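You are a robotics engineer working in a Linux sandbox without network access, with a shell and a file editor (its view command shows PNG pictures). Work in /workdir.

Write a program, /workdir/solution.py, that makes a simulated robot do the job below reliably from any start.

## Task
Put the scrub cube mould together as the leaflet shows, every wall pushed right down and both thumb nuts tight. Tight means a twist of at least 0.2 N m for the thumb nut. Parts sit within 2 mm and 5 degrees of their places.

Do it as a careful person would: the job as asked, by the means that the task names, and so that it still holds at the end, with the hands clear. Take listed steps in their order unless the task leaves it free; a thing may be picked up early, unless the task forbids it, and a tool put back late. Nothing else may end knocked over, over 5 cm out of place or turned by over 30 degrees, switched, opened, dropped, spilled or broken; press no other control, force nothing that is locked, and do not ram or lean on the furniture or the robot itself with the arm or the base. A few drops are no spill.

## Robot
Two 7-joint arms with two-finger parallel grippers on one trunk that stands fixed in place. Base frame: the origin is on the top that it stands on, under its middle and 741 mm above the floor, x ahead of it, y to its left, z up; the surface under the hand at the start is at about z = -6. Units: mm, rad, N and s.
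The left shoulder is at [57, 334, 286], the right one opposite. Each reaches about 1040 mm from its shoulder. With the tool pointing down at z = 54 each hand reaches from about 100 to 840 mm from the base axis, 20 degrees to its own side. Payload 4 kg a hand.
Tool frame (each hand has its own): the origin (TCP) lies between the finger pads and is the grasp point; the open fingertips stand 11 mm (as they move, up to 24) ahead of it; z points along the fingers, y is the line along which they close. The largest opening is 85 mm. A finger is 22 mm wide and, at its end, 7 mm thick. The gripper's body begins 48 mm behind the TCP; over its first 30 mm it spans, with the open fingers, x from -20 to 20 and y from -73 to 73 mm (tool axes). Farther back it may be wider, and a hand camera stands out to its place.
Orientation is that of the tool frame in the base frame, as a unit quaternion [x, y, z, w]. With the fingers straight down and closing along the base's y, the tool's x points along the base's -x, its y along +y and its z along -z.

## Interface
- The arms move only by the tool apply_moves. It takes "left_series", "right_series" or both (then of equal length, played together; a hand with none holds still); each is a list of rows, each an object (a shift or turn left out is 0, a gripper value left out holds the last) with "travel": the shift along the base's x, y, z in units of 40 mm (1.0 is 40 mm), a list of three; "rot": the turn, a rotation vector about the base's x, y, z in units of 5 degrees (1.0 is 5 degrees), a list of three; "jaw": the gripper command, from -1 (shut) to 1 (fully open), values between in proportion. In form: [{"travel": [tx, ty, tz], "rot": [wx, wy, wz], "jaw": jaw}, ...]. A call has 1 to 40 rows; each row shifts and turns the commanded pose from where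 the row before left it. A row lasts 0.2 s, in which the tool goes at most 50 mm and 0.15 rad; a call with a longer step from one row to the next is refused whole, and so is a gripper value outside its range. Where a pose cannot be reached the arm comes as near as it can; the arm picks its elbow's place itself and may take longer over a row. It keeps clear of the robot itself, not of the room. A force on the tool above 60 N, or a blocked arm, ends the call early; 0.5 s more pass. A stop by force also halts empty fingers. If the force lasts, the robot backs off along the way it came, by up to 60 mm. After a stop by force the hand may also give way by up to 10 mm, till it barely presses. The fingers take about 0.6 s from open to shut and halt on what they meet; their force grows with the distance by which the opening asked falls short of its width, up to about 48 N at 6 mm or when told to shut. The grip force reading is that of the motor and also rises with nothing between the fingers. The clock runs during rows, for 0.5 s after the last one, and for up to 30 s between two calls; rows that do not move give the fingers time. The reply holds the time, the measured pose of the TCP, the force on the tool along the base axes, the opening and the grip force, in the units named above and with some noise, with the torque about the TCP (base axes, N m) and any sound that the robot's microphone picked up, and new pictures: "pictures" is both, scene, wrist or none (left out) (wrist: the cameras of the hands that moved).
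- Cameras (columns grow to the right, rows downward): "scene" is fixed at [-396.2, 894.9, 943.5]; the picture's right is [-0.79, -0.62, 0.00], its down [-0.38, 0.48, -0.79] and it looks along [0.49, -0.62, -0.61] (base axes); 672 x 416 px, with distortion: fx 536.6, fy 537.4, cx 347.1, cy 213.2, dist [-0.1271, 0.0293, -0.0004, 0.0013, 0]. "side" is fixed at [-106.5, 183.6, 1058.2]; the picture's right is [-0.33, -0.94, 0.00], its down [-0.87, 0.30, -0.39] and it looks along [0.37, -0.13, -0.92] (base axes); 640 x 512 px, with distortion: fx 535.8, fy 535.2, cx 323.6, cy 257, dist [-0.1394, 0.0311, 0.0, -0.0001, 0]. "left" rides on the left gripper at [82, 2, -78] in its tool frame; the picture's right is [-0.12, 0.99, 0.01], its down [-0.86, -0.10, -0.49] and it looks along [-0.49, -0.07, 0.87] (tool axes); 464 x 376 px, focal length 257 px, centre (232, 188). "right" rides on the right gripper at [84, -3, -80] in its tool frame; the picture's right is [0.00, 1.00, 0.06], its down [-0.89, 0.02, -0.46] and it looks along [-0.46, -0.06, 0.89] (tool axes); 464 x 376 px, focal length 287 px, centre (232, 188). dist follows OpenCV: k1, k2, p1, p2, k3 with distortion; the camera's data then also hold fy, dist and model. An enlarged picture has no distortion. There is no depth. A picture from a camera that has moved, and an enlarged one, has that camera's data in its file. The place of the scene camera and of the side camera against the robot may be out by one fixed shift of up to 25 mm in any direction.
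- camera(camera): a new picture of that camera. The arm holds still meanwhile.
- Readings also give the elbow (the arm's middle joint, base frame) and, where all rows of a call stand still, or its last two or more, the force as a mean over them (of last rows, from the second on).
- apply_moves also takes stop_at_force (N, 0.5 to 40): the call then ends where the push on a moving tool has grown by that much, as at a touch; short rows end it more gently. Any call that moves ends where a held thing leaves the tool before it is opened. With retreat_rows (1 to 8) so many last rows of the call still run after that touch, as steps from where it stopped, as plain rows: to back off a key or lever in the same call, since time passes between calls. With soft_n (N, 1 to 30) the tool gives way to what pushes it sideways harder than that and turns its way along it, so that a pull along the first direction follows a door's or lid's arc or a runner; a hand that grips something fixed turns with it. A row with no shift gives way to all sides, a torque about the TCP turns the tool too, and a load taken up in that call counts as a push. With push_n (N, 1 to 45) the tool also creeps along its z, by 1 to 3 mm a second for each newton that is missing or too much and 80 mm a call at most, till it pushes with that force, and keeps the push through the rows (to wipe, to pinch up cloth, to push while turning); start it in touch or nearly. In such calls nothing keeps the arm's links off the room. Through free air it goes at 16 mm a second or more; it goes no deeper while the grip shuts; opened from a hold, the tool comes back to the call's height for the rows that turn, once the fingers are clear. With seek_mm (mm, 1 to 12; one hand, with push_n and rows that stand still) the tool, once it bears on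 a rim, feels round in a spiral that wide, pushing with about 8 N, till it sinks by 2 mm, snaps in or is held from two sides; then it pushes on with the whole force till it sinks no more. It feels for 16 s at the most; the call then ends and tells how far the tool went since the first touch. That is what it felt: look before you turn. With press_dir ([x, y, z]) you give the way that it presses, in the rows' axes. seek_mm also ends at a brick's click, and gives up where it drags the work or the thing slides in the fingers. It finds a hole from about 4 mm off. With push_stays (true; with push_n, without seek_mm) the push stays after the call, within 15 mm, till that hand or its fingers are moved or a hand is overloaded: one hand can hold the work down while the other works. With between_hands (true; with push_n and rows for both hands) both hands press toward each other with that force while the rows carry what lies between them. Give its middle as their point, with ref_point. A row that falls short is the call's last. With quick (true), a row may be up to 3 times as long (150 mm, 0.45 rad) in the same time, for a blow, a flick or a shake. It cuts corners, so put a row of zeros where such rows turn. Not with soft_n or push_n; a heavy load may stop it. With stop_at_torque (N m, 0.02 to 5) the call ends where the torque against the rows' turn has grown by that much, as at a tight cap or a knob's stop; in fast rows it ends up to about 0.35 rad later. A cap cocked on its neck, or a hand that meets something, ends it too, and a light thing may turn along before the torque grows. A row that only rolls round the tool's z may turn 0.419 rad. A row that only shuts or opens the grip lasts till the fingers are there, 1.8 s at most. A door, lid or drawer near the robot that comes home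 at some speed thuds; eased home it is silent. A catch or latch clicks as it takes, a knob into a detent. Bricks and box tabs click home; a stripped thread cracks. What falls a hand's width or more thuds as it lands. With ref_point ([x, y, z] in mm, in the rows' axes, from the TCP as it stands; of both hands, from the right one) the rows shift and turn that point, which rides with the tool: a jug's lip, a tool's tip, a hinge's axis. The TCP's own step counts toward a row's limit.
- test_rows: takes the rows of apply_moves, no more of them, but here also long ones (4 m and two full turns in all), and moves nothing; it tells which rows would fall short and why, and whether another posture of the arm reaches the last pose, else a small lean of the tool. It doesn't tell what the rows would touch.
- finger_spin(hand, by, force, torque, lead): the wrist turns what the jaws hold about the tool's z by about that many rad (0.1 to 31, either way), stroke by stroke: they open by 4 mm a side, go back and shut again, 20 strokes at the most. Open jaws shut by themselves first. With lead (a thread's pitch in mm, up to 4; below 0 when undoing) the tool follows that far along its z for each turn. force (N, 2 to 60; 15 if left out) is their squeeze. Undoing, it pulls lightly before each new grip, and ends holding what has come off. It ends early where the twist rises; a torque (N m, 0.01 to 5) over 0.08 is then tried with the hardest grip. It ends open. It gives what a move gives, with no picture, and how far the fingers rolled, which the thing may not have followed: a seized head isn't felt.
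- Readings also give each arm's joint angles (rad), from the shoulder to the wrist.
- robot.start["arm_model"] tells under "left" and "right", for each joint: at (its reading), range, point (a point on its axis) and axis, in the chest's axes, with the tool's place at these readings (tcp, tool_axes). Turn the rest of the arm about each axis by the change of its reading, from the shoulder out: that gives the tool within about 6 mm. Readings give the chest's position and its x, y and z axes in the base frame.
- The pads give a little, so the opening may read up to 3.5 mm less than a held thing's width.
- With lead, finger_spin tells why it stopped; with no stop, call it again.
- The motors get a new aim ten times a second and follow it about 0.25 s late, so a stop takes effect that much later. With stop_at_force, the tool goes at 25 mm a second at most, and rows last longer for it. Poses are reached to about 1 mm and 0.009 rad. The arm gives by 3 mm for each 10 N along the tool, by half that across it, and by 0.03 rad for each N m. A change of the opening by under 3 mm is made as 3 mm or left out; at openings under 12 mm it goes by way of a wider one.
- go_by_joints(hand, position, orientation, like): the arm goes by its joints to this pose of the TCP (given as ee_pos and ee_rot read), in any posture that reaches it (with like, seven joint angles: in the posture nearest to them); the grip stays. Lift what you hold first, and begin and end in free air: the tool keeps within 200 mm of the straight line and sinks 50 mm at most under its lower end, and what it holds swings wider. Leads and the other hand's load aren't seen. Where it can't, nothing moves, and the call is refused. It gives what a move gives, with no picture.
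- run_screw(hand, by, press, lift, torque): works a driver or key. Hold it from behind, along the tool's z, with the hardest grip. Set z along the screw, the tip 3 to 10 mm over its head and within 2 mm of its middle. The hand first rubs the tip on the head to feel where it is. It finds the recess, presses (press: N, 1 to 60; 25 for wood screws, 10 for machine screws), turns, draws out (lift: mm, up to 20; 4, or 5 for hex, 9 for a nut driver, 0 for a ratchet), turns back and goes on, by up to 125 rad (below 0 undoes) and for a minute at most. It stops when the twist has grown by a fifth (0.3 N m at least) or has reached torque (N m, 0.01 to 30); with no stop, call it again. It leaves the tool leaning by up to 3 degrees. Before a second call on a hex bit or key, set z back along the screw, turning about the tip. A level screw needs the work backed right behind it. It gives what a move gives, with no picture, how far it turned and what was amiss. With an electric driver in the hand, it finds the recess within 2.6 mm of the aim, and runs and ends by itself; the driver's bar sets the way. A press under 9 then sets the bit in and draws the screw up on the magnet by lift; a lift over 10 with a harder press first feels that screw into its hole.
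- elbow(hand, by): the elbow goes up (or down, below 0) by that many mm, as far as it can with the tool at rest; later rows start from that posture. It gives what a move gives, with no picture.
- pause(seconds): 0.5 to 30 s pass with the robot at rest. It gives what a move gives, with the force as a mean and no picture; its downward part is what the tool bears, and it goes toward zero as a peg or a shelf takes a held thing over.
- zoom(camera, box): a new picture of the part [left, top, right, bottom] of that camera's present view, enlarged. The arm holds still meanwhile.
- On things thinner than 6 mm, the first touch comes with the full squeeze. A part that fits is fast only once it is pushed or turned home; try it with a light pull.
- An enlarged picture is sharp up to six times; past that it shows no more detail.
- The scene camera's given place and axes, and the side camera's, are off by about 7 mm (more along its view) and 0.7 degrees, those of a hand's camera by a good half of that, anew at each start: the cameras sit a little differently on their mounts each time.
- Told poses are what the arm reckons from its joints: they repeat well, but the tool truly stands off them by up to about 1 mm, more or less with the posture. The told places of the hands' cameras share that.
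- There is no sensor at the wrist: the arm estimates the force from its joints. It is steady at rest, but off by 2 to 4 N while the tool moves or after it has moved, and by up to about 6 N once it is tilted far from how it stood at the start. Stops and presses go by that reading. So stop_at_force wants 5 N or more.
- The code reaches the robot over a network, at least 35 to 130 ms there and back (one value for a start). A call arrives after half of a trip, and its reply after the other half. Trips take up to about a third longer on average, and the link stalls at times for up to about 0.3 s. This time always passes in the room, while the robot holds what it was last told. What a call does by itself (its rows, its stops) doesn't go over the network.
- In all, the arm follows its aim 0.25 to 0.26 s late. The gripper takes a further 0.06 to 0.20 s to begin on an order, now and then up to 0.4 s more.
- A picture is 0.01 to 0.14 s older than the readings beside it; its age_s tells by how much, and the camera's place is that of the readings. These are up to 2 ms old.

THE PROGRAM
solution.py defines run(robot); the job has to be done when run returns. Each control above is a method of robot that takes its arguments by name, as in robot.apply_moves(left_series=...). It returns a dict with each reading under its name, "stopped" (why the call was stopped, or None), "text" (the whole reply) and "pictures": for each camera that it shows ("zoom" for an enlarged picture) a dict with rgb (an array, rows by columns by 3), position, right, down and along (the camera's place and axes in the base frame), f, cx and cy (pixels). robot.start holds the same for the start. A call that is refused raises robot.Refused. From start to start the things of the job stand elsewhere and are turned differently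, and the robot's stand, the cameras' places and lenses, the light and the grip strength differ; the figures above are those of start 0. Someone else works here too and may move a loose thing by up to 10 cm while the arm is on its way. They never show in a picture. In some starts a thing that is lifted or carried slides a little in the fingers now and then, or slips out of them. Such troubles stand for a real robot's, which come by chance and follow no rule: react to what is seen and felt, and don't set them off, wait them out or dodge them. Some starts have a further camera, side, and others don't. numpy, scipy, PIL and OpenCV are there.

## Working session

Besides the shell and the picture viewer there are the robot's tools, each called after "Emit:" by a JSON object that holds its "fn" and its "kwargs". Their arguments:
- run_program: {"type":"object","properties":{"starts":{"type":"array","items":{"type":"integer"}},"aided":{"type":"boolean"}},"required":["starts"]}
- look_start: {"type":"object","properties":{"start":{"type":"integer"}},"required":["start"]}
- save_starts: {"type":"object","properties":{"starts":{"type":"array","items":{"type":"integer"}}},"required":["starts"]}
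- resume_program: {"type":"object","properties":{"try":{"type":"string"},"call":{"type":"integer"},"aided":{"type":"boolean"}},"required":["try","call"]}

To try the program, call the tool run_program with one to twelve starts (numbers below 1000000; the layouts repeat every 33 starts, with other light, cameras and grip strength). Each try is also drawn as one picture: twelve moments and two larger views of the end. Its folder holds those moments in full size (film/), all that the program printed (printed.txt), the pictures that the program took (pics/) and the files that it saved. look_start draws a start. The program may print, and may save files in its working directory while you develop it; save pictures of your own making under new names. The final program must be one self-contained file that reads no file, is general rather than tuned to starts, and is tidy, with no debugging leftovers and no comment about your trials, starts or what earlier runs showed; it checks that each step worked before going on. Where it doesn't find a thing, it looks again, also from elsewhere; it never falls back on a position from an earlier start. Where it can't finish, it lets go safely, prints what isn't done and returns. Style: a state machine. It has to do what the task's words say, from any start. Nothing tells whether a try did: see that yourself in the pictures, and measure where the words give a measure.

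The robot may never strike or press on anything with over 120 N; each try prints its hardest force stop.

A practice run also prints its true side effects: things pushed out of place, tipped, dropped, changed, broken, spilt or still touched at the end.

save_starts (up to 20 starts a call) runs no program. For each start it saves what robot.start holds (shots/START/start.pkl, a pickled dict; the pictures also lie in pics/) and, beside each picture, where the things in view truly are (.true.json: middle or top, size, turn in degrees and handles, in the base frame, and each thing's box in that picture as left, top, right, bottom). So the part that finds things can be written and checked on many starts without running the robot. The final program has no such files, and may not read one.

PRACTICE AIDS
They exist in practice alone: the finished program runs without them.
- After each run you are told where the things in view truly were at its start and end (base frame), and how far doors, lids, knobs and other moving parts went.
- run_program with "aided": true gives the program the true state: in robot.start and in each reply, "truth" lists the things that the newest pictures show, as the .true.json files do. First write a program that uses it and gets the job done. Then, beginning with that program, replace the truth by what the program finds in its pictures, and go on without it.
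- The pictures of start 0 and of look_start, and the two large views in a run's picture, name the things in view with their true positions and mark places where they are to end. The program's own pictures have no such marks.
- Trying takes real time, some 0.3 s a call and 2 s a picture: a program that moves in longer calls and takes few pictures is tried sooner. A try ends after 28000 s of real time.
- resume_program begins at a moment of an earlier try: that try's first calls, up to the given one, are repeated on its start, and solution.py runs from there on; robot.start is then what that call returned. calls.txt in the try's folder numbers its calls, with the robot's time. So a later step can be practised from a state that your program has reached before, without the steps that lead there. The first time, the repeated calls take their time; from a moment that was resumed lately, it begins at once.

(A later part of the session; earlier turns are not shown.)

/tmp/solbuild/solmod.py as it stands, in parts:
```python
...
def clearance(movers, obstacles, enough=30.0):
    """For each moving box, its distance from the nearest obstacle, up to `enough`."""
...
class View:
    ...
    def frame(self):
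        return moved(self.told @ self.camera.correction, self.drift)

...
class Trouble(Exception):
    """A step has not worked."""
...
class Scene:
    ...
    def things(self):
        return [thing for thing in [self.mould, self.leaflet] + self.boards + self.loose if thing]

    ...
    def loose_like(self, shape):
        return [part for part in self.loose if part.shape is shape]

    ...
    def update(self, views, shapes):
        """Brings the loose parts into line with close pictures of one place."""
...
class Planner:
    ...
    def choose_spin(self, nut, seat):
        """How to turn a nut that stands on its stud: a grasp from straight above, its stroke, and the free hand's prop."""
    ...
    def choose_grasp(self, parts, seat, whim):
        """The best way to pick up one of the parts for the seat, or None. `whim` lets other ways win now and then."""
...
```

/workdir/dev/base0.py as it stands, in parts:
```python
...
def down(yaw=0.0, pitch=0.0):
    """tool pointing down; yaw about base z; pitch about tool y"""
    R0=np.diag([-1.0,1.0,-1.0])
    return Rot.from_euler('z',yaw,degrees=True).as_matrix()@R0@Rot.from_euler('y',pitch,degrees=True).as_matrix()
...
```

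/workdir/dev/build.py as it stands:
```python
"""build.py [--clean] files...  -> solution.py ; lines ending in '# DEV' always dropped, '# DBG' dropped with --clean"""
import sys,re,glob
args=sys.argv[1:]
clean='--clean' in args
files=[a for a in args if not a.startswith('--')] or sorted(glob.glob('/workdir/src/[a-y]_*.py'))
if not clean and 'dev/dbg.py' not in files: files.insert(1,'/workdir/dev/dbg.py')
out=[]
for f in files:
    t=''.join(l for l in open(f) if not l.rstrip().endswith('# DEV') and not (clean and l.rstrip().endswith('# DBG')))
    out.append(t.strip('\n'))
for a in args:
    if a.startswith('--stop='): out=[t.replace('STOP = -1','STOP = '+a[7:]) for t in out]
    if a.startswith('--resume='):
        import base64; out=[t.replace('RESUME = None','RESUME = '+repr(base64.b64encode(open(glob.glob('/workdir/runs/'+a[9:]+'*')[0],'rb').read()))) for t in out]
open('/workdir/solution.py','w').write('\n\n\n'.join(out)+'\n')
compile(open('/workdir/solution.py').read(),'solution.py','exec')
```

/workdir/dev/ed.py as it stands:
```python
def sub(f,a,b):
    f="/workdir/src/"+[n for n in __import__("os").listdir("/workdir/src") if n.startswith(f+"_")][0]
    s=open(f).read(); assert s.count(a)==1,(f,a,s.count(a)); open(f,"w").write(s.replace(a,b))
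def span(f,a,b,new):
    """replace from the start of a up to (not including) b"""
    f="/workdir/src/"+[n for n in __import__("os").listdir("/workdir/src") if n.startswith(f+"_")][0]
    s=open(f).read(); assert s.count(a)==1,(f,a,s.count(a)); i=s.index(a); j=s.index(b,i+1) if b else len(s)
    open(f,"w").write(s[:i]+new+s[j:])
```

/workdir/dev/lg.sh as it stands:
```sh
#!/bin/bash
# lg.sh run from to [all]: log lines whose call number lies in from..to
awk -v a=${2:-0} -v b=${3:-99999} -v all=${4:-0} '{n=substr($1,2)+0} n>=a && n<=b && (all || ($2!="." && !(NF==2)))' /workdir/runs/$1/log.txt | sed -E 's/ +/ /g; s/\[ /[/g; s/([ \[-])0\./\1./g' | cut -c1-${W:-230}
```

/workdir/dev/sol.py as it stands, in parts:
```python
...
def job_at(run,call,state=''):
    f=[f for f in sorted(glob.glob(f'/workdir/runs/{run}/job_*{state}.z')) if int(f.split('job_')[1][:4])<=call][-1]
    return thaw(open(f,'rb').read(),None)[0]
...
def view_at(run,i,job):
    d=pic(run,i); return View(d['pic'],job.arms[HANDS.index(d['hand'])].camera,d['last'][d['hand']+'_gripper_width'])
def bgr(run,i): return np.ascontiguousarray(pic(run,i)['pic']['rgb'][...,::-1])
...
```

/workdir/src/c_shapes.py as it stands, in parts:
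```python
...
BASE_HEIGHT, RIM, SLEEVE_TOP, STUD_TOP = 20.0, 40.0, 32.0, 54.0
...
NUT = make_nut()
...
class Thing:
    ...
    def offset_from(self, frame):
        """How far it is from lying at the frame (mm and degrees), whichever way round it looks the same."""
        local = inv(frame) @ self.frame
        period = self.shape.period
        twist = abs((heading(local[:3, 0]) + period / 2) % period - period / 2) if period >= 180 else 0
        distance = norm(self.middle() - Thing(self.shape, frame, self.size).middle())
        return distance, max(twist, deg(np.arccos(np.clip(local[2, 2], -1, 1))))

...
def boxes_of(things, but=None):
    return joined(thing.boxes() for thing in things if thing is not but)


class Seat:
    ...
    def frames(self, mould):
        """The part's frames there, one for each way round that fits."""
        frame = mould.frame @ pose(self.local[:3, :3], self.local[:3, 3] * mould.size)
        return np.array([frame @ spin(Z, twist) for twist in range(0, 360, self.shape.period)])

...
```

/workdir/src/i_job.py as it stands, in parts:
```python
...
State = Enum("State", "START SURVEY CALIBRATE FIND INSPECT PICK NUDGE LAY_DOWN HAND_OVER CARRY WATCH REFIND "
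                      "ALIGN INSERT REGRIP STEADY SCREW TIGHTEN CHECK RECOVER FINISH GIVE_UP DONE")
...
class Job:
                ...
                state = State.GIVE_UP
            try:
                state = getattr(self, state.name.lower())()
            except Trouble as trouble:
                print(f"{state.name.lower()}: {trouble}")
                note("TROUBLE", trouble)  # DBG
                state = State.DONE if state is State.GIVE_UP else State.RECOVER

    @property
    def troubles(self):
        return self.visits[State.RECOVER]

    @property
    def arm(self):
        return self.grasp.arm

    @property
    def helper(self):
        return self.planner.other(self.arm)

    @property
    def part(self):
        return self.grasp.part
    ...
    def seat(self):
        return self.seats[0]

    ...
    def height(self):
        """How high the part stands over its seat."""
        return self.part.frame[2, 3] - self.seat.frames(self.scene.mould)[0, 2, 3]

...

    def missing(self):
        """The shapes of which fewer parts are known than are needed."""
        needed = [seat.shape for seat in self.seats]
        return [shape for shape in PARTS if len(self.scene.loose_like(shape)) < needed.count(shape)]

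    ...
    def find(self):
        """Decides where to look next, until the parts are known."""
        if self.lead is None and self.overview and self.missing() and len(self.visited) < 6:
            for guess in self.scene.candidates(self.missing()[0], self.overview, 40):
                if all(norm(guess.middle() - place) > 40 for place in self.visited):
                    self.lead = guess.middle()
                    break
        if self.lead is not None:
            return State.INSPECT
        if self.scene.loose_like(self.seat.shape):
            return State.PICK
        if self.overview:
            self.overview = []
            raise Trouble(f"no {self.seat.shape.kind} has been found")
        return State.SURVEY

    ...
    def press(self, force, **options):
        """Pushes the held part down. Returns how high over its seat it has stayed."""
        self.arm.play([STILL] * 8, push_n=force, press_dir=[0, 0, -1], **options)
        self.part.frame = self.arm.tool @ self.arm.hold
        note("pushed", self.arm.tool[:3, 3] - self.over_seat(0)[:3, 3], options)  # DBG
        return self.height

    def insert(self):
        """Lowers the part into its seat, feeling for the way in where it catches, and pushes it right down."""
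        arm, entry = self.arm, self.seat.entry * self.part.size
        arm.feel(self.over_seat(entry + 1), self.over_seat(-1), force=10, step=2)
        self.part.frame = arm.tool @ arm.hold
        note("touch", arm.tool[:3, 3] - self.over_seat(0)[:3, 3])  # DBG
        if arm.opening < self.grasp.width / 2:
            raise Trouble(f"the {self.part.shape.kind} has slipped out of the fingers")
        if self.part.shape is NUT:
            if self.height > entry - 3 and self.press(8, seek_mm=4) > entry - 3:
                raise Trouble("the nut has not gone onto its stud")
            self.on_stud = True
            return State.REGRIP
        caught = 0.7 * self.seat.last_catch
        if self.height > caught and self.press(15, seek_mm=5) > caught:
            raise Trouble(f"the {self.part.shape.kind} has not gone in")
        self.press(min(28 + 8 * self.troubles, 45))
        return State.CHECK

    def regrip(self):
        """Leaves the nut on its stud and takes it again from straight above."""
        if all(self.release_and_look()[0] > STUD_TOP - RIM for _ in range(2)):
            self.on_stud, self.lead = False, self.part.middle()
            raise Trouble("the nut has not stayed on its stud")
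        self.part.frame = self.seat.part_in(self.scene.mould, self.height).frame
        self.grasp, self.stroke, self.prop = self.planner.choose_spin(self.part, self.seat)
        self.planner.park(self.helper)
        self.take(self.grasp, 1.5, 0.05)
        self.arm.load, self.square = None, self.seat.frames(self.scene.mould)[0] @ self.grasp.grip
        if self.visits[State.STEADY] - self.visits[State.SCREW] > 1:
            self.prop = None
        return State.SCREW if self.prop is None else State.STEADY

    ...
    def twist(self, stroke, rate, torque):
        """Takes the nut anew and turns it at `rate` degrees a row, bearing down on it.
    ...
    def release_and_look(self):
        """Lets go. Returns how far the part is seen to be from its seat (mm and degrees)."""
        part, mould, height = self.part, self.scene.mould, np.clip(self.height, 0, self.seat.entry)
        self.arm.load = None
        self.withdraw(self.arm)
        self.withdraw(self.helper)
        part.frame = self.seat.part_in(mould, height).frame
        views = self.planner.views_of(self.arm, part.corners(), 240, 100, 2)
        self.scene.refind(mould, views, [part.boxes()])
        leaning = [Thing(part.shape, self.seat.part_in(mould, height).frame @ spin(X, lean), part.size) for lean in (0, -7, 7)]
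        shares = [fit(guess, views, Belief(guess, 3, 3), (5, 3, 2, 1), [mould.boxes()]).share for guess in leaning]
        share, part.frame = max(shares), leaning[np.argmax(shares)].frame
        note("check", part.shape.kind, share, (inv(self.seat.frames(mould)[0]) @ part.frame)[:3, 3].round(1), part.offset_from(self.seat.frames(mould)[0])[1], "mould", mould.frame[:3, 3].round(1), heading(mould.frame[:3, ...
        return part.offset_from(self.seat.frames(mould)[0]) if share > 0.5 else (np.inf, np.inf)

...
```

```bash
cd /workdir && W=150 dev/lg.sh 027_start114 128 200 | grep "align\|take in" | head -8; for r in runs/021_* runs/026_*; do s=$(grep " cal left" $r/log.txt | awk '{print $4}'); awk -v s=$s -v r=${r#*start} 'BEGIN{printf "%s s=%.2f: ", r, s/1000} /grasp thumb/{on=1} on&&/\] (touch|pushed)/{l=$0; sub(/^[^ ]+ [a-z]+ \[/,"",l); sub(/\].*/,"",l); split(l,a," "); printf "%s %.1f ", substr($2,1,1), a[3]} on&&/stroke/{printf "h %.1f; ", $4} END{print ""}' $r/log.txt; done; grep -n "entry" src/c_shapes.py; sed -n '/^def make_nut/,/^def make_board/p' src/c_shapes.py | head -20; sed -n '/def overlaps/,/+8p/p' src/c_shapes.py | head -8
```

```text
[137|7] align .84 .84 .11 off [-.3 -1.1 43.6] [-. -.1 . ] slid [. -.1 -.2] [-.2 .5 -. ] mould [212.1 -62.6 15.8]
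[140|8] align .86 .86 .11 off [-.4 .6 19.6] [-.2 -.1 . ] slid [. -.4 .1] [. .5 . ] mould [212. -62.4 16. ]
[169|15] take in
0 s=0.93: t 4.6 h 4.6; t 3.8 h 4.7; 
1 s=1.01: t 4.9 h 5.8; t 5.2 h 5.6; 
13 s=0.98: t 4.9 h 4.7; 
14 s=1.00: t 6.7 h 6.3; t 5.0 h 6.4; 
25 s=1.02: t 6.7 h 5.7; h 0.7; t 11.6 p 6.4 h 6.4; h 0.1; 
26 s=0.93: t 10.6 p 4.5 h 4.5; t 4.6 h 5.2; 
3 s=0.93: t 3.3 h 4.2; t 11.3 p 5.1 h 3.8; 
9 s=0.99: t 13.6 p 7.0 h 5.9; t 4.8 h 6.0; 
106 s=0.99: t 5.7 h 6.2; t 5.8 h 6.7; h -1.1; 
107 s=1.03: t 12.4 p 4.3 h 4.9; t 6.1 h 5.2; 
109 s=0.93: t 4.5 h 4.0; t 4.2 h 3.4; 
110 s=1.01: t 13.2 p 5.4 h 5.0; t 11.3 p 3.6 h 4.6; 
114 s=1.05: t 3.2 h 4.6; h 0.5; t 12.1 p 3.4 h 5.1; 
115 s=0.97: t 4.2 h 5.6; t 11.1 p 5.2 h 5.6; 
116 s=0.96: t 10.5 p 3.3 h 4.5; t 10.8 p 4.0 h 4.2; 
117 s=0.94: t 6.0 h 5.9; t 11.3 p 6.2 h 7.2; 
250:        self.entry, self.last_catch = max(catches), min(catches)
def make_nut():
    shape = Shape("thumb nut", YELLOW, 15)
    shape.rests = {0: 0, 90: 0, 180: 0}
    shape.prism(circle(0, 0, NUT_RADIUS, 32), 2, COLLAR, NUT_HEIGHT, colour=DARK)
    shape.prism(circle(0, 0, 7.8), 2, 0, COLLAR)
    shape.prism(circle(0, 0, 7.8), 2, 10, NUT_HEIGHT)
    shape.prism(circle(0, 0, 3.4, 12), 2, 0, NUT_HEIGHT, hole=True)
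    x, y, z = shape.edges[:, 0].T
    shape.edges = shape.edges[(np.hypot(x, y) > 10) | (z <= COLLAR) | (z == NUT_HEIGHT)]
    for low, high in rod(0, 0, NUT_RADIUS - 0.6, COLLAR, NUT_HEIGHT):
        shape.box(low, high)
    shape.box((-5, -5, 0), (5, 5, NUT_HEIGHT))
    return shape


def make_board(kind, length, width, slots, pegs=()):
    def overlaps(self, others):
        return clearance(self.boxes(), boxes_of(others), 0).min() < -1.5


def boxes_of(things, but=None):
    return joined(thing.boxes() for thing in things if thing is not but)
```

```bash
cd /workdir/dev && cat > /tmp/v.py <<'EOF'
from sol import *
ims=[cv2.resize(bgr('027_start114',i),(400,324)) for i in (7,8,9)]
cv2.imwrite('/workdir/pics/n27.png',np.hstack(ims))
EOF
PYTHONPATH=. python /tmp/v.py
```

```text
Traceback (most recent call last):
  File "/tmp/v.py", line 1, in <module>
    from sol import *
  File "/workdir/dev/sol.py", line 5, in <module>
    import solmod; from solmod import *; from mont import mont
    ^^^^^^^^^^^^^
  File "/tmp/solbuild/solmod.py", line 7, in <module>
    import cv2
ModuleNotFoundError: No module named 'cv2'
```

View /workdir/pics/n27.png

```text
The path /workdir/pics/n27.png does not exist. Please provide a valid path.
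```

```bash
cd /workdir/dev && cat > v.py <<'EOF'
from sol import *
ims=[cv2.resize(bgr('027_start114',i),(400,324)) for i in (7,8,9)]
cv2.imwrite('/workdir/pics/n27.png',np.hstack(ims))
EOF
python v.py; sed -n 240,275p ../src/c_shapes.py; W=170 ./lg.sh 027_start114 139 142 1
```

```text
def boxes_of(things, but=None):
    return joined(thing.boxes() for thing in things if thing is not but)


class Seat:
    """Where a part belongs on the base, and the highest and lowest level above that at which it can catch."""

    def __init__(self, shape, position, yaw, *catches):
        self.shape, self.local = shape, shift(*position) @ spin(Z, yaw)
        self.entry, self.last_catch = max(catches), min(catches)

    def frames(self, mould):
        """The part's frames there, one for each way round that fits."""
        frame = mould.frame @ pose(self.local[:3, :3], self.local[:3, 3] * mould.size)
        return np.array([frame @ spin(Z, twist) for twist in range(0, 360, self.shape.period)])

    def part_in(self, mould, height=0.0):
        """The part as it stands there, or so high over it."""
        return Thing(self.shape, moved(self.frames(mould)[0], height * Z), mould.size)


# The steps of the leaflet, in their order.
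SEATS = ([Seat(SIDE, (0, y, -GROOVE_DEPTH), 0, GROOVE_DEPTH) for y in (-WALL_Y, WALL_Y)]
         + [Seat(LONG, (0, 0, -GROOVE_DEPTH), 0, GROOVE_DEPTH)]
         + [Seat(CROSS, (x, 0, 0), 90, RIM, RIM - NOTCH_DEPTH) for x in (0, -CELL_X, CELL_X)]
         + [Seat(END, (side * END_X, 0, 0), -90 * side, RIM, RIM - NOTCH_DEPTH) for side in (-1, 1)]
         + [Seat(NUT, (x, 0, RIM), 0, STUD_TOP - RIM) for x in (-STUD_X, STUD_X)])


def tip_of(opening):
    """How far the fingertips stand ahead of the TCP: they swing on links."""
    return np.sqrt(57.5 ** 2 - (opening / 2 - 5.7) ** 2) - 33.2


def finger_boxes(opening):
[140|8] align .86 .86 .11 off [-.4 .6 19.6] [-.2 -.1 . ] slid [. -.4 .1] [. .5 . ] mould [212. -62.4 16. ]
[140|8] INSERT
[140|8] . apply r 985.9 {'stop_at_force': 10} [144.2, 9.3, 97.5] F [3.2, .8, 2.1] Tz .04 w 28.0 stopped in row 9 (right hand): the force on the tool changed by as much as
[141|8] touch [-.48 -.01 11.54]
[141|8] REGRIP
[141|8] . apply r 987.0 {} [144.2, 9.2, 97.5] F [3.3, 1.7, 1.6] Tz .05 w 40.2 
[142|8] . apply r 988.2 {} [144.0, 11.0, 158.1] F [1.5, 3.6, .1] Tz -.02 w 40.2 
```

View /workdir/pics/n27.png

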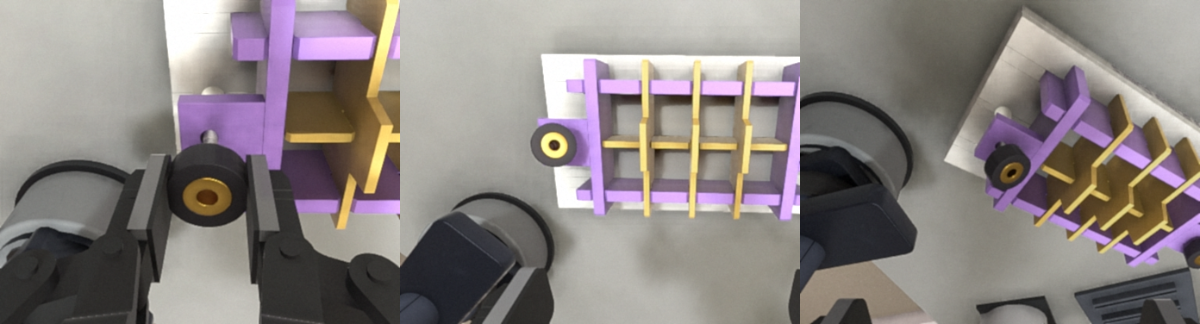

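```bash
cd /workdir && cat > /tmp/e1.py <<'EOF'
import sys; sys.path.insert(0,'/workdir/dev')
from ed import *
sub('c','''        return clearance(self.boxes(), boxes_of(others), 0).min() < -1.5
''','''        """Whether it reaches into other things. Their pins do not count, since a nut may stand on one."""
        boxes = boxes_of(others)
        return clearance(self.boxes(), boxes[np.median(boxes[:, 4], axis=1) > 3.5], 0).min() < -1.5
''')
sub('c','''    """Where a part belongs on the base, and the highest and lowest level above that at which it can catch."""
''','''    """Where a part belongs on the base, and the heights over that at which it can catch on its way down."""
''')
sub('c','''        self.entry, self.last_catch = max(catches), min(catches)
''','''        self.entry = max(catches)
        self.caught = 0.63 * min(catches)   # a part that stays higher than this has not gone in
''')
span('i','''        if self.part.shape is NUT:
            if self.height > entry - 3''','''        self.press(min(28''','''        force = 8 if self.part.shape is NUT else 15
        if self.height > self.seat.caught and self.press(force, seek_mm=5) > self.seat.caught:
            raise Trouble(f"the {self.part.shape.kind} has not gone in")
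        if self.part.shape is NUT:
            self.on_stud = True
            return State.REGRIP
''')
sub('i','''        if all(self.release_and_look()[0] > STUD_TOP - RIM for _ in range(2)):''','''        if self.release_and_look()[0] > self.seat.caught:''')
sub('i','''        self.overview = []
        self.grasp = self.planner.choose_grasp(self.scene.loose_like(self.seat.shape), self.seat, 0.3 * self.troubles)
''','''        self.overview, parts = [], self.scene.loose_like(self.seat.shape)
        for part in parts:
            if part.shape is NUT and part.offset_from(self.seat.frames(self.scene.mould)[0])[0] < self.seat.caught:
                self.scene.loose.remove(part)
                self.grasp, self.on_stud = self.planner.choose_spin(part, self.seat)[0], True
                return State.REGRIP
        self.grasp = self.planner.choose_grasp(parts, self.seat, 0.3 * self.troubles)
''')
EOF
python /tmp/e1.py; sed -n '/def offset_from/,/def overlaps/p' src/c_shapes.py; cd dev; cat > v.py <<'EOF'
from sol import *
R='027_start114'
for call,ids in ((157,(12,13,14)),(194,(23,24,25))):
    J=job_at(R,call,'INSPECT'); V=[view_at(R,i,J) for i in ids]
    J.scene.update(V,[NUT])
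    for p in J.scene.loose: print(p.offset_from(J.seat.frames(J.scene.mould)[0])); g=J.planner.choose_grasp([p],J.seat,0); print(g and (g.cost,g.arm.name,(p.frame@g.grip)[:3,2]))
EOF
python v.py
```

```text
    def offset_from(self, frame):
        """How far it is from lying at the frame (mm and degrees), whichever way round it looks the same."""
        local = inv(frame) @ self.frame
        period = self.shape.period
        twist = abs((heading(local[:3, 0]) + period / 2) % period - period / 2) if period >= 180 else 0
        distance = norm(self.middle() - Thing(self.shape, frame, self.size).middle())
        return distance, max(twist, deg(np.arccos(np.clip(local[2, 2], -1, 1))))

    def lies_like(self, other):
        distance, angle = self.offset_from(other.frame)
        return distance < 5 and angle < 14

    def stood_upright(self):
        upright = Thing(self.shape, spin(Z, heading(self.frame[:3, 0])), self.size)
        upright.frame = moved(upright.frame, self.middle() - upright.middle())
        return upright

    def resting_frames(self):
        """How it can be left on a table at the origin: a row for each rest, a column for each way round."""
        frames = np.array([[spin(X, roll) @ spin(Z, twist) for twist in range(0, 360, self.shape.period)]
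                           for roll in self.shape.rests])
        for row in frames:
            lying = Thing(self.shape, row[0], self.size)
            row[:, :3, 3] = -np.r_[lying.middle()[:2], lying.points()[:, 2].min()]
        return frames

    def overlaps(self, others):
take in thumb [147.   5.  75.] up 0.87 0.92/196;
take in
(np.float64(10.102536834644033), np.float64(29.54841439605499))
(np.float64(1.298992839717836), 'left', array([-0.29,  0.17, -0.94]))
take in thumb [148.   5.  74.] up 0.87 0.96/199;
take in
(np.float64(9.558164356976082), np.float64(29.378160779117675))
(np.float64(1.300409287985204), 'left', array([-0.29,  0.18, -0.94]))
```

```bash
cd /workdir && cat > /tmp/e1.py <<'EOF'
import sys; sys.path.insert(0,'/workdir/dev')
from ed import *
sub('i','''        if self.release_and_look()[0] > self.seat.caught:''','''        if not self.engaged(*self.release_and_look()):''')
sub('i','''part.offset_from(self.seat.frames(self.scene.mould)[0])[0] < self.seat.caught:''','''self.engaged(*part.offset_from(self.home)):''')
sub('i','''    def missing(self):''','''    def engaged(self, distance, angle):
        """Whether a nut that is so far from its seat (mm and degrees) stands on the thread."""
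        return distance < self.seat.caught and angle < 12

    def missing(self):''')
sub('i','''    @property
    def height(self):''','''    @property
    def home(self):
        """The frame of a part that sits in the seat."""
        return self.seat.frames(self.scene.mould)[0]

    @property
    def height(self):''')
sub('i','self.seat.frames(self.scene.mould)[0, 2, 3]','self.home[2, 3]')
sub('i','self.seat.frames(self.scene.mould)[0] @ self.grasp.grip','self.home @ self.grasp.grip')
sub('i','return part.offset_from(self.seat.frames(mould)[0]) if','return part.offset_from(self.home) if')
EOF
python /tmp/e1.py
ls runs/027_start114/job_015*; python dev/build.py --resume=027_start114/job_0156_RECOVER; sed -n 479,481p runs/027_start114/calls.txt
```

```text
runs/027_start114/job_0156_RECOVER.z
runs/027_start114/job_0157_FIND.z
runs/027_start114/job_0157_INSPECT.z
479 1003.1 s pause
480 1003.2 s zoom
481 1005.1 s pause
```

Emit:
{"fn": "resume_program", "kwargs": {"try": "027_start114", "call": 480}}

```text
start 114: the program ran to its end; ended at 1377 s after 161 calls; force stops 0; side effects: none; picture: runs/028_start114/film.png
truly, at the start (base frame, mm): mould base middle [212.0, -64.0, 33.0], turned 133.0 degrees; side wall middle [286.0, 270.0, 28.0], turned 96.0 degrees; long divider middle [239.0, 265.0, 28.0], turned 96.0 degrees; side wall middle [333.0, 275.0, 28.0], turned 96.0 degrees; cross divider middle [230.0, -293.0, 32.0], turned -171.0 degrees; cross divider middle [237.0, -340.0, 32.0], turned -171.0 degrees; cross divider middle [242.0, -367.0, 32.0], turned -178.0 degrees; end wall middle [255.0, -450.0, 24.0], turned -171.0 degrees; end wall middle [266.0, -519.0, 24.0], turned -171.0 degrees; thumb nut middle [171.0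, 289.0, 11.0], turned -8.0 degrees; thumb nut middle [168.0, 209.0, 11.0], turned -134.0 degrees; mould leaflet middle [502.0, -153.0, 127.0], turned -78.0 degrees; divider board middle [248.0, -407.0, 15.0], turned -81.0 degrees; wall board middle [255.0, 267.0, 4.0], turned -84.0 degrees; lilac sampler box left side middle [467.0, 5.0, 661.0], turned to 0.0 degrees (shut 90.0, open 0.0); lilac sampler box left back ear middle [463.0, 87.0, 661.0], turned to 0.0 degrees (shut 90.0, open 0.0)
truly, at the end (base frame, mm): mould base middle [213.0, -63.0, 33.0], turned 133.0 degrees; side wall middle [185.0, -89.0, 32.0], turned 133.0 degrees; long divider middle [213.0, -63.0, 32.0], turned 133.0 degrees; side wall middle [241.0, -37.0, 32.0], turned 133.0 degrees; cross divider middle [213.0, -63.0, 45.0], turned -137.0 degrees; cross divider middle [190.0, -37.0, 45.0], turned -137.0 degrees; cross divider middle [237.0, -88.0, 45.0], turned -137.0 degrees; end wall middle [152.0, 2.0, 36.0], turned 43.0 degrees; end wall middle [274.0, -128.0, 36.0], turned -137.0 degrees; thumb nut middle [280.0, -135.0, 66.0], turned -66.0 degrees; thumb nut middle [146.0, 9.0, 66.0], turned 57.0 degrees; washcloth middle [269.0, 482.0, 13.0], its own corners [[166.0, 483.0, -3.0], [261.0, 425.0, -3.0], [430.0, 528.0, -3.0], [216.0, 579.0, 0.0]], 38% lying open; divider board middle [248.0, -407.0, 15.0], turned -81.0 degrees; wall board middle [254.0, 267.0, 4.0], turned -84.0 degrees
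truly, parts that move: lilac sampler box left side turns from 90 (shut) to 0 (open) degrees: 0 at the start, 0 to 0 on the way, 0 at the end; lilac sampler box left back ear turns from 90 (shut) to 0 (open) degrees: 0 at the start, 0 to 0 on the way, 0 at the end; lilac sampler box left lid wing turns from 90 (shut) to 0 (open) degrees: 0 at the start, 0 to 0 on the way, 0 at the end
The mould is put together and both nuts are tight.
```

```bash
cd /workdir && W=130 dev/lg.sh 028_start114 0 200 | grep -v "align\|take in\|False 120" | head -30; for r in 107 110 115; do n=$(grep -m1 TROUBLE runs/026_start$r/log.txt | sed -E 's/^\[([0-9]+).*/\1/'); echo "== $r"; W=170 dev/lg.sh 026_start$r $((n-22)) $((n+14)) | tail -8; done
```

```text
[0|0] resumed 1003.1 1003.2
[1|0] inspect [147.51 6.33 73.6 ]
[13|3] grasp thumb nut right 1.33 [147.59 5.23 74.46] grip [-. -4.68 27.13] [. .34 -.94] 40.32
[19|4] last look .83 70 [.02 1.75 -.95] 1.03
[34|6] watch .6 27 slid [-.7 1.1 -1.7] [-.1 1.6 .1]
[43|8] touch [-.72 -.55 11.95]
[44|8] pushed [-.42 -.15 4.25] {'seek_mm': 5}
[53|10] check thumb nut .83 [. .8 4.7] .76 mould [212.2 -62. 15.4] 132.96
[59|11] last look .81 76 [.38 -2.19 -.2 ] .01
[67|11] prop True [-.25 -.05 -7.94] [-.25 .43 -.87]
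[68|11] stroke 120 4.49
[132|11] twist .3 True 66 [-.1 -2. -.2] [4.3 1.7 19.3]
[136|11] twist .3 True 3 [.6 -2.3 .1] [4.1 2. 19.5]
[140|11] twist .5 True 11 [.7 -2.3 .4] [4.4 1.9 20. ]
[144|11] twist .5 True 5 [.5 -2.2 .2] [3.8 1.3 19.7]
[148|11] twist .5 True 2 [.7 -2.3 .2] [4. 1.6 18.9]
[148|11] stops 3
[160|13] check thumb nut .94 [.1 .6 -.2] 1.44 mould [212.8 -64.2 14.9] 133.05
== 107
[360|80] pushed [2.54 6.52 -.6 ] {'seek_mm': 5}
[361|80] pushed [2.64 6.52 -.6 ] {}
[370|82] check end wall .25 [-.4 1.5 .3] 6.7 mould [230.5 -39.6 13.7] -33.96
[370|82] TROUBLE the end wall does not sit in its place
[371|82] inspect [302.51 -87.38 37.22]
[380|85] take in end w [303. -88. 35.] up 1.00 .89/442;
[380|85] take in
[380|85] grasp end wall left 2.02 [302.88 -88.05 34.83] grip [. 30.31 55.27] [-. -.17 -.98] 44.95
== 110
[457|81] check thumb nut .91 [-.2 .2 -.2] .78 mould [174.7 31. 11.1] 58.4
[457|81] grasp thumb nut left 41.44 [219.65 426.71 6.54] grip [-1.19 2.07 31.16] [.09 -.15 -.98] 39.18
[460|82] last look .83 76 [-.68 -1.23 -.64] 1.89
[465|82] TROUBLE the fingers have not closed on the thumb nut
[467|82] inspect [219.65 426.71 6.54]
[477|85] take in thumb [227. 349. 6.] up 1.00 .93/223;
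[477|85] take in
[477|85] grasp thumb nut right 41.47 [227.13 349.36 5.78] grip [1.19 2.07 31.16] [-.09 -.15 -.98] 39.18
== 115
[292|65] grasp end wall right 42.59 [230.03 -376.4 20.28] grip [. 34.72 47.66] [-. -.5 -.87] 43.22
[296|66] last look .01 190 [-.55 -2.16 .48] 1.64
[296|66] TROUBLE the end wall is not where it was
[297|66] inspect [230.03 -376.4 20.28]
[306|69] take in end w [214. -427. 13.] up .00 .81/532;
[306|69] take in
[306|69] grasp end wall right 44.22 [214.16 -426.68 12.56] grip [. 34.72 47.66] [-. -.5 -.87] 43.22
[310|70] last look .77 231 [-.12 .02 .62] .2
```

```bash
cd /workdir && grep TROUBLE runs/026_start115/log.txt; W=170 dev/lg.sh 026_start115 310 365 | grep -v align | head -20
```

```text
[296|66] TROUBLE the end wall is not where it was
[518|89] TROUBLE the right arm finds no free way
[310|70] last look .77 231 [-.12 .02 .62] .2
[325|72] touch [-.47 -.18 -.47]
[326|72] pushed [.03 .52 -.67] {}
[335|74] check end wall .93 [-.6 . -.2] .58 mould [195.4 48.5 11.8] 82.99
[335|74] grasp thumb nut right 41.25 [187.32 300.06 7.39] grip [. . 26.92] [-. -. -1.] 38.34
[338|75] last look .87 76 [-.97 .84 -1.34] 1.72
[351|77] touch [-.39 .48 4.24]
[360|79] check thumb nut .88 [-.2 .3 6. ] 1.87 mould [195.5 47.5 11.7] 83.03
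[363|80] last look .88 76 [.12 -.34 -.44] .01
```

```bash
cd /workdir && W=260 dev/lg.sh 026_start115 510 535 1 | head -24
```

```text
[510|87] . apply r 1076.6 {} [184.2, -44.0, 141.9] F [.2, -.2, 1.4] Tz .02 w 38.4 
[511|87] . apply r 1077.7 {} [184.3, -43.9, 141.7] F [.3, -.4, 1.4] Tz .02 w 85.3 
[512|87] . go_by r 1079.5 {} [175.7, -43.9, 212.8] F [-1.2, .1, 1.7] Tz .1 w 85.3 .03
[515|88] . go_by r 1083.1 {} [264.9, -35.2, 200.0] F [-.7, -1.1, 1.5] Tz .12 w 85.3 .02
[518|89] check thumb nut .89 [-.4 .1 -.4] 1.06 mould [199.7 41.6 11.5] 81.7
[518|89] FIND
[518|89] PICK
[518|89] grasp thumb nut right 41.95 [162.08 401.76 7.41] grip [-4.09 -2.36 30.09] [.3 .17 -.94] 38.34
[518|89] TROUBLE the right arm finds no free way
[518|89] RECOVER
[519|89] FIND
[519|89] INSPECT
[519|89] inspect [162.08 401.76 7.41]
[519|89] . go_by r 1090.8 {} [272.4, -317.9, 230.1] F [.8, -3.0, 2.4] Tz .08 w 85.3 .0
[520|89] . go_by r 1093.9 {} [280.0, -600.1, 240.1] F [-.3, -1.2, 1.7] Tz .09 w 85.3 .01
[521|89] . go_by l 1096.0 {} [203.5, 462.5, 175.1] F [.9, -.2, 1.9] Tz .09 w 85.3 .13
[524|90] . go_by l 1101.2 {} [151.8, 480.0, 172.8] F [1.3, -1.4, 1.8] Tz -.15 w 85.3 .06
[527|91] . go_by l 1106.5 {} [162.2, 506.3, 163.3] F [.8, -2.2, 3.0] Tz .02 w 85.3 .13
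[530|92] take in thumb [162. 401. 6.] up 1.00 .88/228;
[530|92] take in
[530|92] FIND
[530|92] PICK
[530|92] grasp thumb nut right 41.97 [162.43 401.07 5.85] grip [2.36 -4.09 30.09] [-.17 .3 -.94] 38.34
[530|92] . go_by l 1119.1 {} [221.2, 485.5, 258.0] F [-.4, -.4, 1.8] Tz .03 w 85.3 .0
```

```bash
cd /workdir && python dev/build.py && python -m pyflakes solution.py 2>&1 | head; cp -r src /workdir/dev/src_029
```

```text
python3.13: No module named pyflakes
```

Emit:
{"fn": "run_program", "kwargs": {"starts": [103,105,118,119,120,121,122,123]}}

```text
start 103: the program ran to its end; ended at 1381 s after 666 calls; force stops 0; side effects: none; picture: runs/029_start103/film.png
truly, at the start (base frame, mm): mould base middle [211.0, 68.0, 36.0], turned 98.0 degrees; side wall middle [277.0, 408.0, 31.0], turned 99.0 degrees; long divider middle [230.0, 401.0, 31.0], turned 99.0 degrees; side wall middle [324.0, 416.0, 31.0], turned 99.0 degrees; cross divider middle [254.0, -136.0, 35.0], turned -173.0 degrees; cross divider middle [259.0, -184.0, 35.0], turned -173.0 degrees; cross divider middle [265.0, -231.0, 35.0], turned -173.0 degrees; end wall middle [272.0, -296.0, 27.0], turned -173.0 degrees; end wall middle [328.0, -345.0, 16.0], turned 63.0 degrees; thumb nut middle [168.0, 439.0, 14.0], turned -161.0 degrees; thumb nut middle [196.0, 359.0, 14.0], turned 162.0 degrees; wall board middle [246.0, 403.0, 6.0], turned -81.0 degrees; mould leaflet middle [582.0, -12.0, 130.0], turned -85.0 degrees; divider board middle [267.0, -252.0, 18.0], turned -83.0 degrees
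truly, at the end (base frame, mm): mould base middle [211.0, 68.0, 36.0], turned 98.0 degrees; side wall middle [173.0, 62.0, 35.0], turned -82.0 degrees; long divider middle [211.0, 67.0, 35.0], turned 98.0 degrees; side wall middle [250.0, 72.0, 35.0], turned 98.0 degrees; cross divider middle [211.0, 67.0, 48.0], turned -172.0 degrees; cross divider middle [207.0, 102.0, 48.0], turned -172.0 degrees; cross divider middle [216.0, 33.0, 48.0], turned -172.0 degrees; end wall middle [223.0, -22.0, 39.0], turned -172.0 degrees; end wall middle [199.0, 157.0, 39.0], turned 8.0 degrees; thumb nut middle [198.0, 166.0, 69.0], turned -23.0 degrees; thumb nut middle [224.0, -31.0, 69.0], turned 92.0 degrees; washcloth middle [249.0, 637.0, 15.0], its own corners [[147.0, 631.0, 0.0], [245.0, 580.0, 0.0], [407.0, 694.0, 0.0], [190.0, 730.0, 2.0]], 38% lying open; wall board middle [245.0, 403.0, 6.0], turned -81.0 degrees; divider board middle [267.0, -252.0, 18.0], turned -83.0 degrees
The mould is put together and both nuts are tight.

start 105: the program ran to its end; ended at 1417 s after 634 calls; force stops 0; side effects: none; picture: runs/029_start105/film.png
truly, at the start (base frame, mm): mould base middle [254.0, -96.0, 36.0], turned 132.0 degrees; side wall middle [268.0, 242.0, 31.0], turned 91.0 degrees; long divider middle [224.0, 242.0, 31.0], turned 91.0 degrees; side wall middle [312.0, 242.0, 31.0], turned 91.0 degrees; cross divider middle [201.0, -303.0, 35.0], turned -157.0 degrees; cross divider middle [219.0, -344.0, 35.0], turned -157.0 degrees; cross divider middle [236.0, -384.0, 35.0], turned -157.0 degrees; end wall middle [249.0, -424.0, 26.0], turned -151.0 degrees; end wall middle [157.0, -526.0, 5.0], turned 61.0 degrees; thumb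 nut middle [156.0, 308.0, 16.0], turned -116.0 degrees; thumb nut middle [217.0, 149.0, 16.0], turned 10.0 degrees; mould leaflet middle [544.0, -188.0, 133.0], turned -79.0 degrees; divider board middle [244.0, -402.0, 20.0], turned -67.0 degrees; wall board middle [238.0, 242.0, 9.0], turned -89.0 degrees; lilac sampler box left side middle [455.0, -4.0, 666.0], turned to 0.0 degrees (shut 90.0, open 0.0)
truly, at the end (base frame, mm): mould base middle [257.0, -96.0, 36.0], turned 132.0 degrees; side wall middle [284.0, -72.0, 35.0], turned 132.0 degrees; long divider middle [257.0, -96.0, 35.0], turned 132.0 degrees; side wall middle [231.0, -120.0, 35.0], turned -48.0 degrees; cross divider middle [257.0, -96.0, 47.0], turned -138.0 degrees; cross divider middle [236.0, -71.0, 47.0], turned -138.0 degrees; cross divider middle [279.0, -120.0, 47.0], turned -139.0 degrees; end wall middle [313.0, -158.0, 39.0], turned -138.0 degrees; end wall middle [202.0, -33.0, 39.0], turned 42.0 degrees; thumb nut middle [196.0, -27.0, 67.0], turned 5.0 degrees; thumb nut middle [319.0, -164.0, 67.0], turned 20.0 degrees; washcloth middle [263.0, 476.0, 18.0], its own corners [[160.0, 478.0, 3.0], [254.0, 420.0, 3.0], [425.0, 520.0, 3.0], [212.0, 574.0, 5.0]], 38% lying open; divider board middle [244.0, -402.0, 20.0], turned -67.0 degrees; jar lid middle [-42.0, 854.0, 219.0], turned 0.0 degrees; scrub jar middle [-42.0, 854.0, 194.0], turned 0.0 degrees; wall board middle [238.0, 242.0, 9.0], turned -89.0 degrees
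truly, parts that move: lilac sampler box left side turns from 90 (shut) to 0 (open) degrees: 0 at the start, 0 to 0 on the way, 0 at the end; lilac sampler box left back ear turns from 90 (shut) to 0 (open) degrees: 0 at the start, 0 to 0 on the way, 0 at the end; lilac sampler box left lid wing turns from 90 (shut) to 0 (open) degrees: 0 at the start, 0 to 0 on the way, 0 at the end
The mould is put together and both nuts are tight.

start 118: the program ran to its end; ended at 1357 s after 702 calls; force stops 0; side effects: none; picture: runs/029_start118/film.png
truly, at the start (base frame, mm): mould base middle [190.0, 62.0, 31.0], turned 7.0 degrees; side wall middle [281.0, 409.0, 26.0], turned 90.0 degrees; long divider middle [233.0, 409.0, 26.0], turned 90.0 degrees; side wall middle [328.0, 409.0, 26.0], turned 90.0 degrees; cross divider middle [218.0, -110.0, 30.0], turned -171.0 degrees; cross divider middle [222.0, -175.0, 30.0], turned -178.0 degrees; cross divider middle [232.0, -204.0, 30.0], turned -171.0 degrees; end wall middle [243.0, -269.0, 22.0], turned -171.0 degrees; end wall middle [187.0, -349.0, 7.0], turned -90.0 degrees; thumb nut middle [199.0, 422.0, 9.0], turned -99.0 degrees; thumb nut middle [199.0, 372.0, 9.0], turned 46.0 degrees; mould leaflet middle [517.0, 50.0, 125.0], turned -84.0 degrees; wall board middle [249.0, 409.0, 2.0], turned -90.0 degrees; divider board middle [236.0, -225.0, 13.0], turned -81.0 degrees
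truly, at the end (base frame, mm): 
pick: the right arm was stopped: stopped in row 3 (right hand): the held thing left the tool; the commanded pose is now the measured one
pick: the left arm was stopped: stopped in row 1 (left hand): the held thing left the tool; the commanded pose is now the measured one
carry: the left arm was stopped: stopped (left hand): the held thing left the tool; the commanded pose is now the measured one
nudge: no hand reaches the thumb nut
nudge: no hand reaches the thumb nut
nudge: no hand reaches the thumb nut
nudge: no hand reaches the thumb nut
nudge: no hand reaches the thumb nut
nudge: no hand reaches the thumb nut
nudge: no hand reaches the thumb nut
nudge: no hand reaches the thumb nut
Not done: thumb nut

start 119: the program ran to its end; ended at 1263 s after 585 calls; force stops 0; side effects: none; picture: runs/029_start119/film.png
truly, at the start (base frame, mm): mould base middle [226.0, 51.0, 32.0], turned -76.0 degrees; side wall middle [296.0, 320.0, 27.0], turned 84.0 degrees; long divider middle [250.0, 325.0, 27.0], turned 84.0 degrees; side wall middle [342.0, 316.0, 27.0], turned 84.0 degrees; cross divider middle [248.0, -196.0, 31.0], turned 179.0 degrees; cross divider middle [258.0, -221.0, 31.0], turned -177.0 degrees; cross divider middle [254.0, -267.0, 31.0], turned 170.0 degrees; end wall middle [245.0, -351.0, 23.0], turned 179.0 degrees; end wall middle [368.0, -415.0, 0.0], turned -73.0 degrees; thumb nut middle [212.0, 377.0, 11.0], turned -155.0 degrees; thumb nut middle [174.0, 291.0, 11.0], turned 13.0 degrees; mould leaflet middle [514.0, -79.0, 127.0], turned -107.0 degrees; divider board middle [246.0, -308.0, 15.0], turned -91.0 degrees; wall board middle [266.0, 323.0, 4.0], turned -96.0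 degrees
truly, at the end (base frame, mm): mould base middle [226.0, 50.0, 32.0], turned -75.0 degrees; side wall middle [262.0, 59.0, 31.0], turned 105.0 degrees; long divider middle [226.0, 50.0, 31.0], turned 105.0 degrees; side wall middle [190.0, 40.0, 31.0], turned -75.0 degrees; cross divider middle [234.0, 17.0, 43.0], turned -165.0 degrees; cross divider middle [217.0, 83.0, 43.0], turned -165.0 degrees; cross divider middle [226.0, 50.0, 43.0], turned -165.0 degrees; end wall middle [248.0, -35.0, 35.0], turned -165.0 degrees; end wall middle [204.0, 134.0, 35.0], turned 15.0 degrees; thumb nut middle [202.0, 143.0, 64.0], turned 106.0 degrees; thumb nut middle [251.0, -43.0, 64.0], turned -116.0 degrees; washcloth middle [308.0, 560.0, 13.0], its own corners [[206.0, 568.0, -3.0], [297.0, 504.0, -3.0], [473.0, 595.0, -3.0], [263.0, 661.0, 0.0]], 38% lying open; wall board middle [265.0, 323.0, 4.0], turned -96.0 degrees; divider board middle [246.0, -308.0, 15.0], turned -91.0 degrees; jar lid middle [25.0, 954.0, 214.0], turned -3.0 degrees; scrub jar middle [25.0, 954.0, 188.0], turned -3.0 degrees
The mould is put together and both nuts are tight.

start 120: the program ran to its end; ended at 1720 s after 788 calls; force stops 0; side effects: none; picture: runs/029_start120/film.png
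truly, at the start (base frame, mm): mould base middle [250.0, -91.0, 30.0], turned -75.0 degrees; side wall middle [319.0, 278.0, 25.0], turned 87.0 degrees; long divider middle [277.0, 280.0, 25.0], turned 87.0 degrees; side wall middle [361.0, 276.0, 25.0], turned 87.0 degrees; cross divider middle [271.0, -277.0, 29.0], turned 172.0 degrees; cross divider middle [265.0, -312.0, 29.0], turned 171.0 degrees; cross divider middle [281.0, -338.0, 29.0], turned -178.0 degrees; end wall middle [282.0, -396.0, 21.0], turned -178.0 degrees; end wall middle [284.0, -458.0, 21.0], turned -178.0 degrees; thumb nut middle [214.0, 298.0, 10.0], turned 136.0 degrees; thumb nut middle [262.0, 199.0, 10.0], turned -60.0 degrees; mould leaflet middle [547.0, -184.0, 128.0], turned -100.0 degrees; divider board middle [281.0, -357.0, 14.0], turned -88.0 degrees; lilac sampler box left front ear middle [501.0, -50.0, 661.0], turned to -0.0 degrees (shut 90.0, open 0.0); lilac sampler box left side middle [501.0, 35.0, 661.0], turned to 0.0 degrees (shut 90.0, open 0.0); lilac sampler box left back ear middle [501.0, 118.0, 661.0], turned to 0.0 degrees (shut 90.0, open 0.0)
truly, at the end (base frame, mm): mould base middle [250.0, -91.0, 30.0], turned -75.0 degrees; side wall middle [217.0, -100.0, 29.0], turned -75.0 degrees; long divider middle [251.0, -90.0, 29.0], turned 105.0 degrees; side wall middle [284.0, -81.0, 29.0], turned 105.0 degrees; cross divider middle [243.0, -61.0, 40.0], turned -165.0 degrees; cross divider middle [251.0, -90.0, 40.0], turned -165.0 degrees; cross divider middle [259.0, -120.0, 40.0], turned -165.0 degrees; end wall middle [230.0, -13.0, 32.0], turned 15.0 degrees; end wall middle [272.0, -168.0, 32.0], turned -165.0 degrees; thumb nut middle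 [274.0, -176.0, 59.0], turned 146.0 degrees; thumb nut middle [227.0, -5.0, 59.0], turned -59.0 degrees; washcloth middle [324.0, 522.0, 13.0], its own corners [[222.0, 527.0, -2.0], [314.0, 465.0, -2.0], [488.0, 560.0, -2.0], [276.0, 621.0, 0.0]], 38% lying open; divider board middle [281.0, -356.0, 14.0], turned -88.0 degrees; jar lid middle [32.0, 909.0, 214.0], turned -2.0 degrees; scrub jar middle [32.0, 909.0, 189.0], turned -2.0 degrees; wall board middle [291.0, 280.0, 3.0], turned -93.0 degrees
truly, parts that move: lilac sampler box left front ear turns from 90 (shut) to 0 (open) degrees: -0 at the start, -0 to -0 on the way, -0 at the end; lilac sampler box left side turns from 90 (shut) to 0 (open) degrees: 0 at the start, 0 to 0 on the way, 0 at the end; lilac sampler box left back ear turns from 90 (shut) to 0 (open) degrees: 0 at the start, 0 to 0 on the way, 0 at the end; lilac sampler box left lid wing turns from 90 (shut) to 0 (open) degrees: 0 at the start, 0 to 0 on the way, 0 at the end
carry: the left arm was stopped: stopped (left hand): the held thing left the tool; the commanded pose is now the measured one
pick: the fingers have not closed on the cross divider
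pick: the fingers have not closed on the cross divider
pick: the fingers have not closed on the cross divider
pick: the fingers have not closed on the cross divider
The mould is put together and both nuts are tight.

start 121: the program ran to its end; ended at 1330 s after 594 calls; force stops 0; side effects: none; picture: runs/029_start121/film.png
truly, at the start (base frame, mm): mould base middle [230.0, -5.0, 28.0], turned -94.0 degrees; side wall middle [315.0, 276.0, 23.0], turned 96.0 degrees; long divider middle [271.0, 272.0, 23.0], turned 96.0 degrees; side wall middle [358.0, 281.0, 23.0], turned 96.0 degrees; cross divider middle [189.0, -289.0, 27.0], turned -177.0 degrees; cross divider middle [192.0, -333.0, 27.0], turned -177.0 degrees; cross divider middle [188.0, -394.0, 27.0], turned -173.0 degrees; end wall middle [196.0, -436.0, 19.0], turned -177.0 degrees; end wall middle [234.0, -549.0, -3.0], turned -174.0 degrees; thumb nut middle [200.0, 328.0, 8.0], turned -126.0 degrees; thumb nut middle [218.0, 210.0, 8.0], turned 57.0 degrees; mould leaflet middle [562.0, -116.0, 125.0], turned -88.0 degrees; divider board middle [195.0, -396.0, 11.0], turned -87.0 degrees; wall board middle [286.0, 273.0, 1.0], turned -84.0 degrees
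truly, at the end (base frame, mm): mould base middle [235.0, -2.0, 28.0], turned -95.0 degrees; side wall middle [270.0, -6.0, 27.0], turned 85.0 degrees; long divider middle [235.0, -2.0, 27.0], turned 85.0 degrees; side wall middle [199.0, 1.0, 27.0], turned 85.0 degrees; cross divider middle [234.0, -2.0, 38.0], turned 175.0 degrees; cross divider middle [237.0, 29.0, 38.0], turned 175.0 degrees; cross divider middle [231.0, -34.0, 38.0], turned 175.0 degrees; end wall middle [242.0, 80.0, 31.0], turned -5.0 degrees; end wall middle [227.0, -85.0, 31.0], turned 175.0 degrees; thumb nut middle [226.0, -93.0, 58.0], turned -140.0 degrees; thumb nut middle [243.0, 88.0, 58.0], turned 17.0 degrees; washcloth middle [314.0, 481.0, 10.0], its own corners [[212.0, 490.0, -5.0], [303.0, 425.0, -5.0], [479.0, 515.0, -5.0], [269.0, 582.0, -3.0]], 38% lying open; divider board middle [195.0, -396.0, 11.0], turned -87.0 degrees; wall board middle [286.0, 273.0, 1.0], turned -84.0 degrees
truly, parts that move: lilac sampler box left side turns from 90 (shut) to 0 (open) degrees: 0 at the start, 0 to 0 on the way, 0 at the end; lilac sampler box left back ear turns from 90 (shut) to 0 (open) degrees: 0 at the start, 0 to 0 on the way, 0 at the end; lilac sampler box left lid wing turns from 90 (shut) to 0 (open) degrees: 0 at the start, 0 to 0 on the way, 0 at the end
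pick: the fingers have met something on their way to the thumb nut
The mould is put together and both nuts are tight.

start 122: the program ran to its end; ended at 1497 s after 711 calls; force stops 0; side effects: none; picture: runs/029_start122/film.png
truly, at the start (base frame, mm): mould base middle [217.0, -68.0, 37.0], turned -34.0 degrees; side wall middle [282.0, 275.0, 31.0], turned 94.0 degrees; long divider middle [234.0, 271.0, 31.0], turned 94.0 degrees; side wall middle [330.0, 279.0, 31.0], turned 94.0 degrees; cross divider middle [233.0, -271.0, 36.0], turned -160.0 degrees; cross divider middle [249.0, -316.0, 36.0], turned -160.0 degrees; cross divider middle [265.0, -361.0, 36.0], turned -160.0 degrees; end wall middle [288.0, -423.0, 27.0], turned -160.0 degrees; end wall middle [382.0, -486.0, 7.0], turned -155.0 degrees; thumb nut middle [197.0, 300.0, 14.0], turned 161.0 degrees; thumb nut middle [154.0, 218.0, 14.0], turned -67.0 degrees; mould leaflet middle [515.0, -142.0, 130.0], turned -84.0 degrees; divider board middle [273.0, -381.0, 19.0], turned -70.0 degrees; wall board middle [250.0, 273.0, 7.0], turned -86.0 degrees
truly, at the end (base frame, mm): mould base middle [217.0, -68.0, 37.0], turned -33.0 degrees; side wall middle [196.0, -101.0, 36.0], turned 147.0 degrees; long divider middle [218.0, -68.0, 36.0], turned 147.0 degrees; side wall middle [239.0, -35.0, 36.0], turned -33.0 degrees; cross divider middle [247.0, -87.0, 48.0], turned -123.0 degrees; cross divider middle [218.0, -68.0, 48.0], turned -123.0 degrees; cross divider middle [188.0, -48.0, 48.0], turned -123.0 degrees; end wall middle [294.0, -117.0, 40.0], turned -123.0 degrees; end wall middle [142.0, -18.0, 40.0], turned 57.0 degrees; thumb nut middle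 [134.0, -13.0, 69.0], turned 37.0 degrees; thumb nut middle [301.0, -123.0, 69.0], turned 119.0 degrees; washcloth middle [249.0, 511.0, 16.0], its own corners [[147.0, 508.0, 0.0], [244.0, 454.0, 0.0], [409.0, 563.0, 0.0], [193.0, 606.0, 2.0]], 38% lying open; divider board middle [273.0, -381.0, 19.0], turned -70.0 degrees; wall board middle [250.0, 273.0, 7.0], turned -86.0 degrees; jar lid middle [-75.0, 873.0, 216.0], turned 3.0 degrees
steady: the right arm finds no free way
steady: the right arm finds no free way
The mould is put together and both nuts are tight.

start 123: the simulator could not run this start; take another
```

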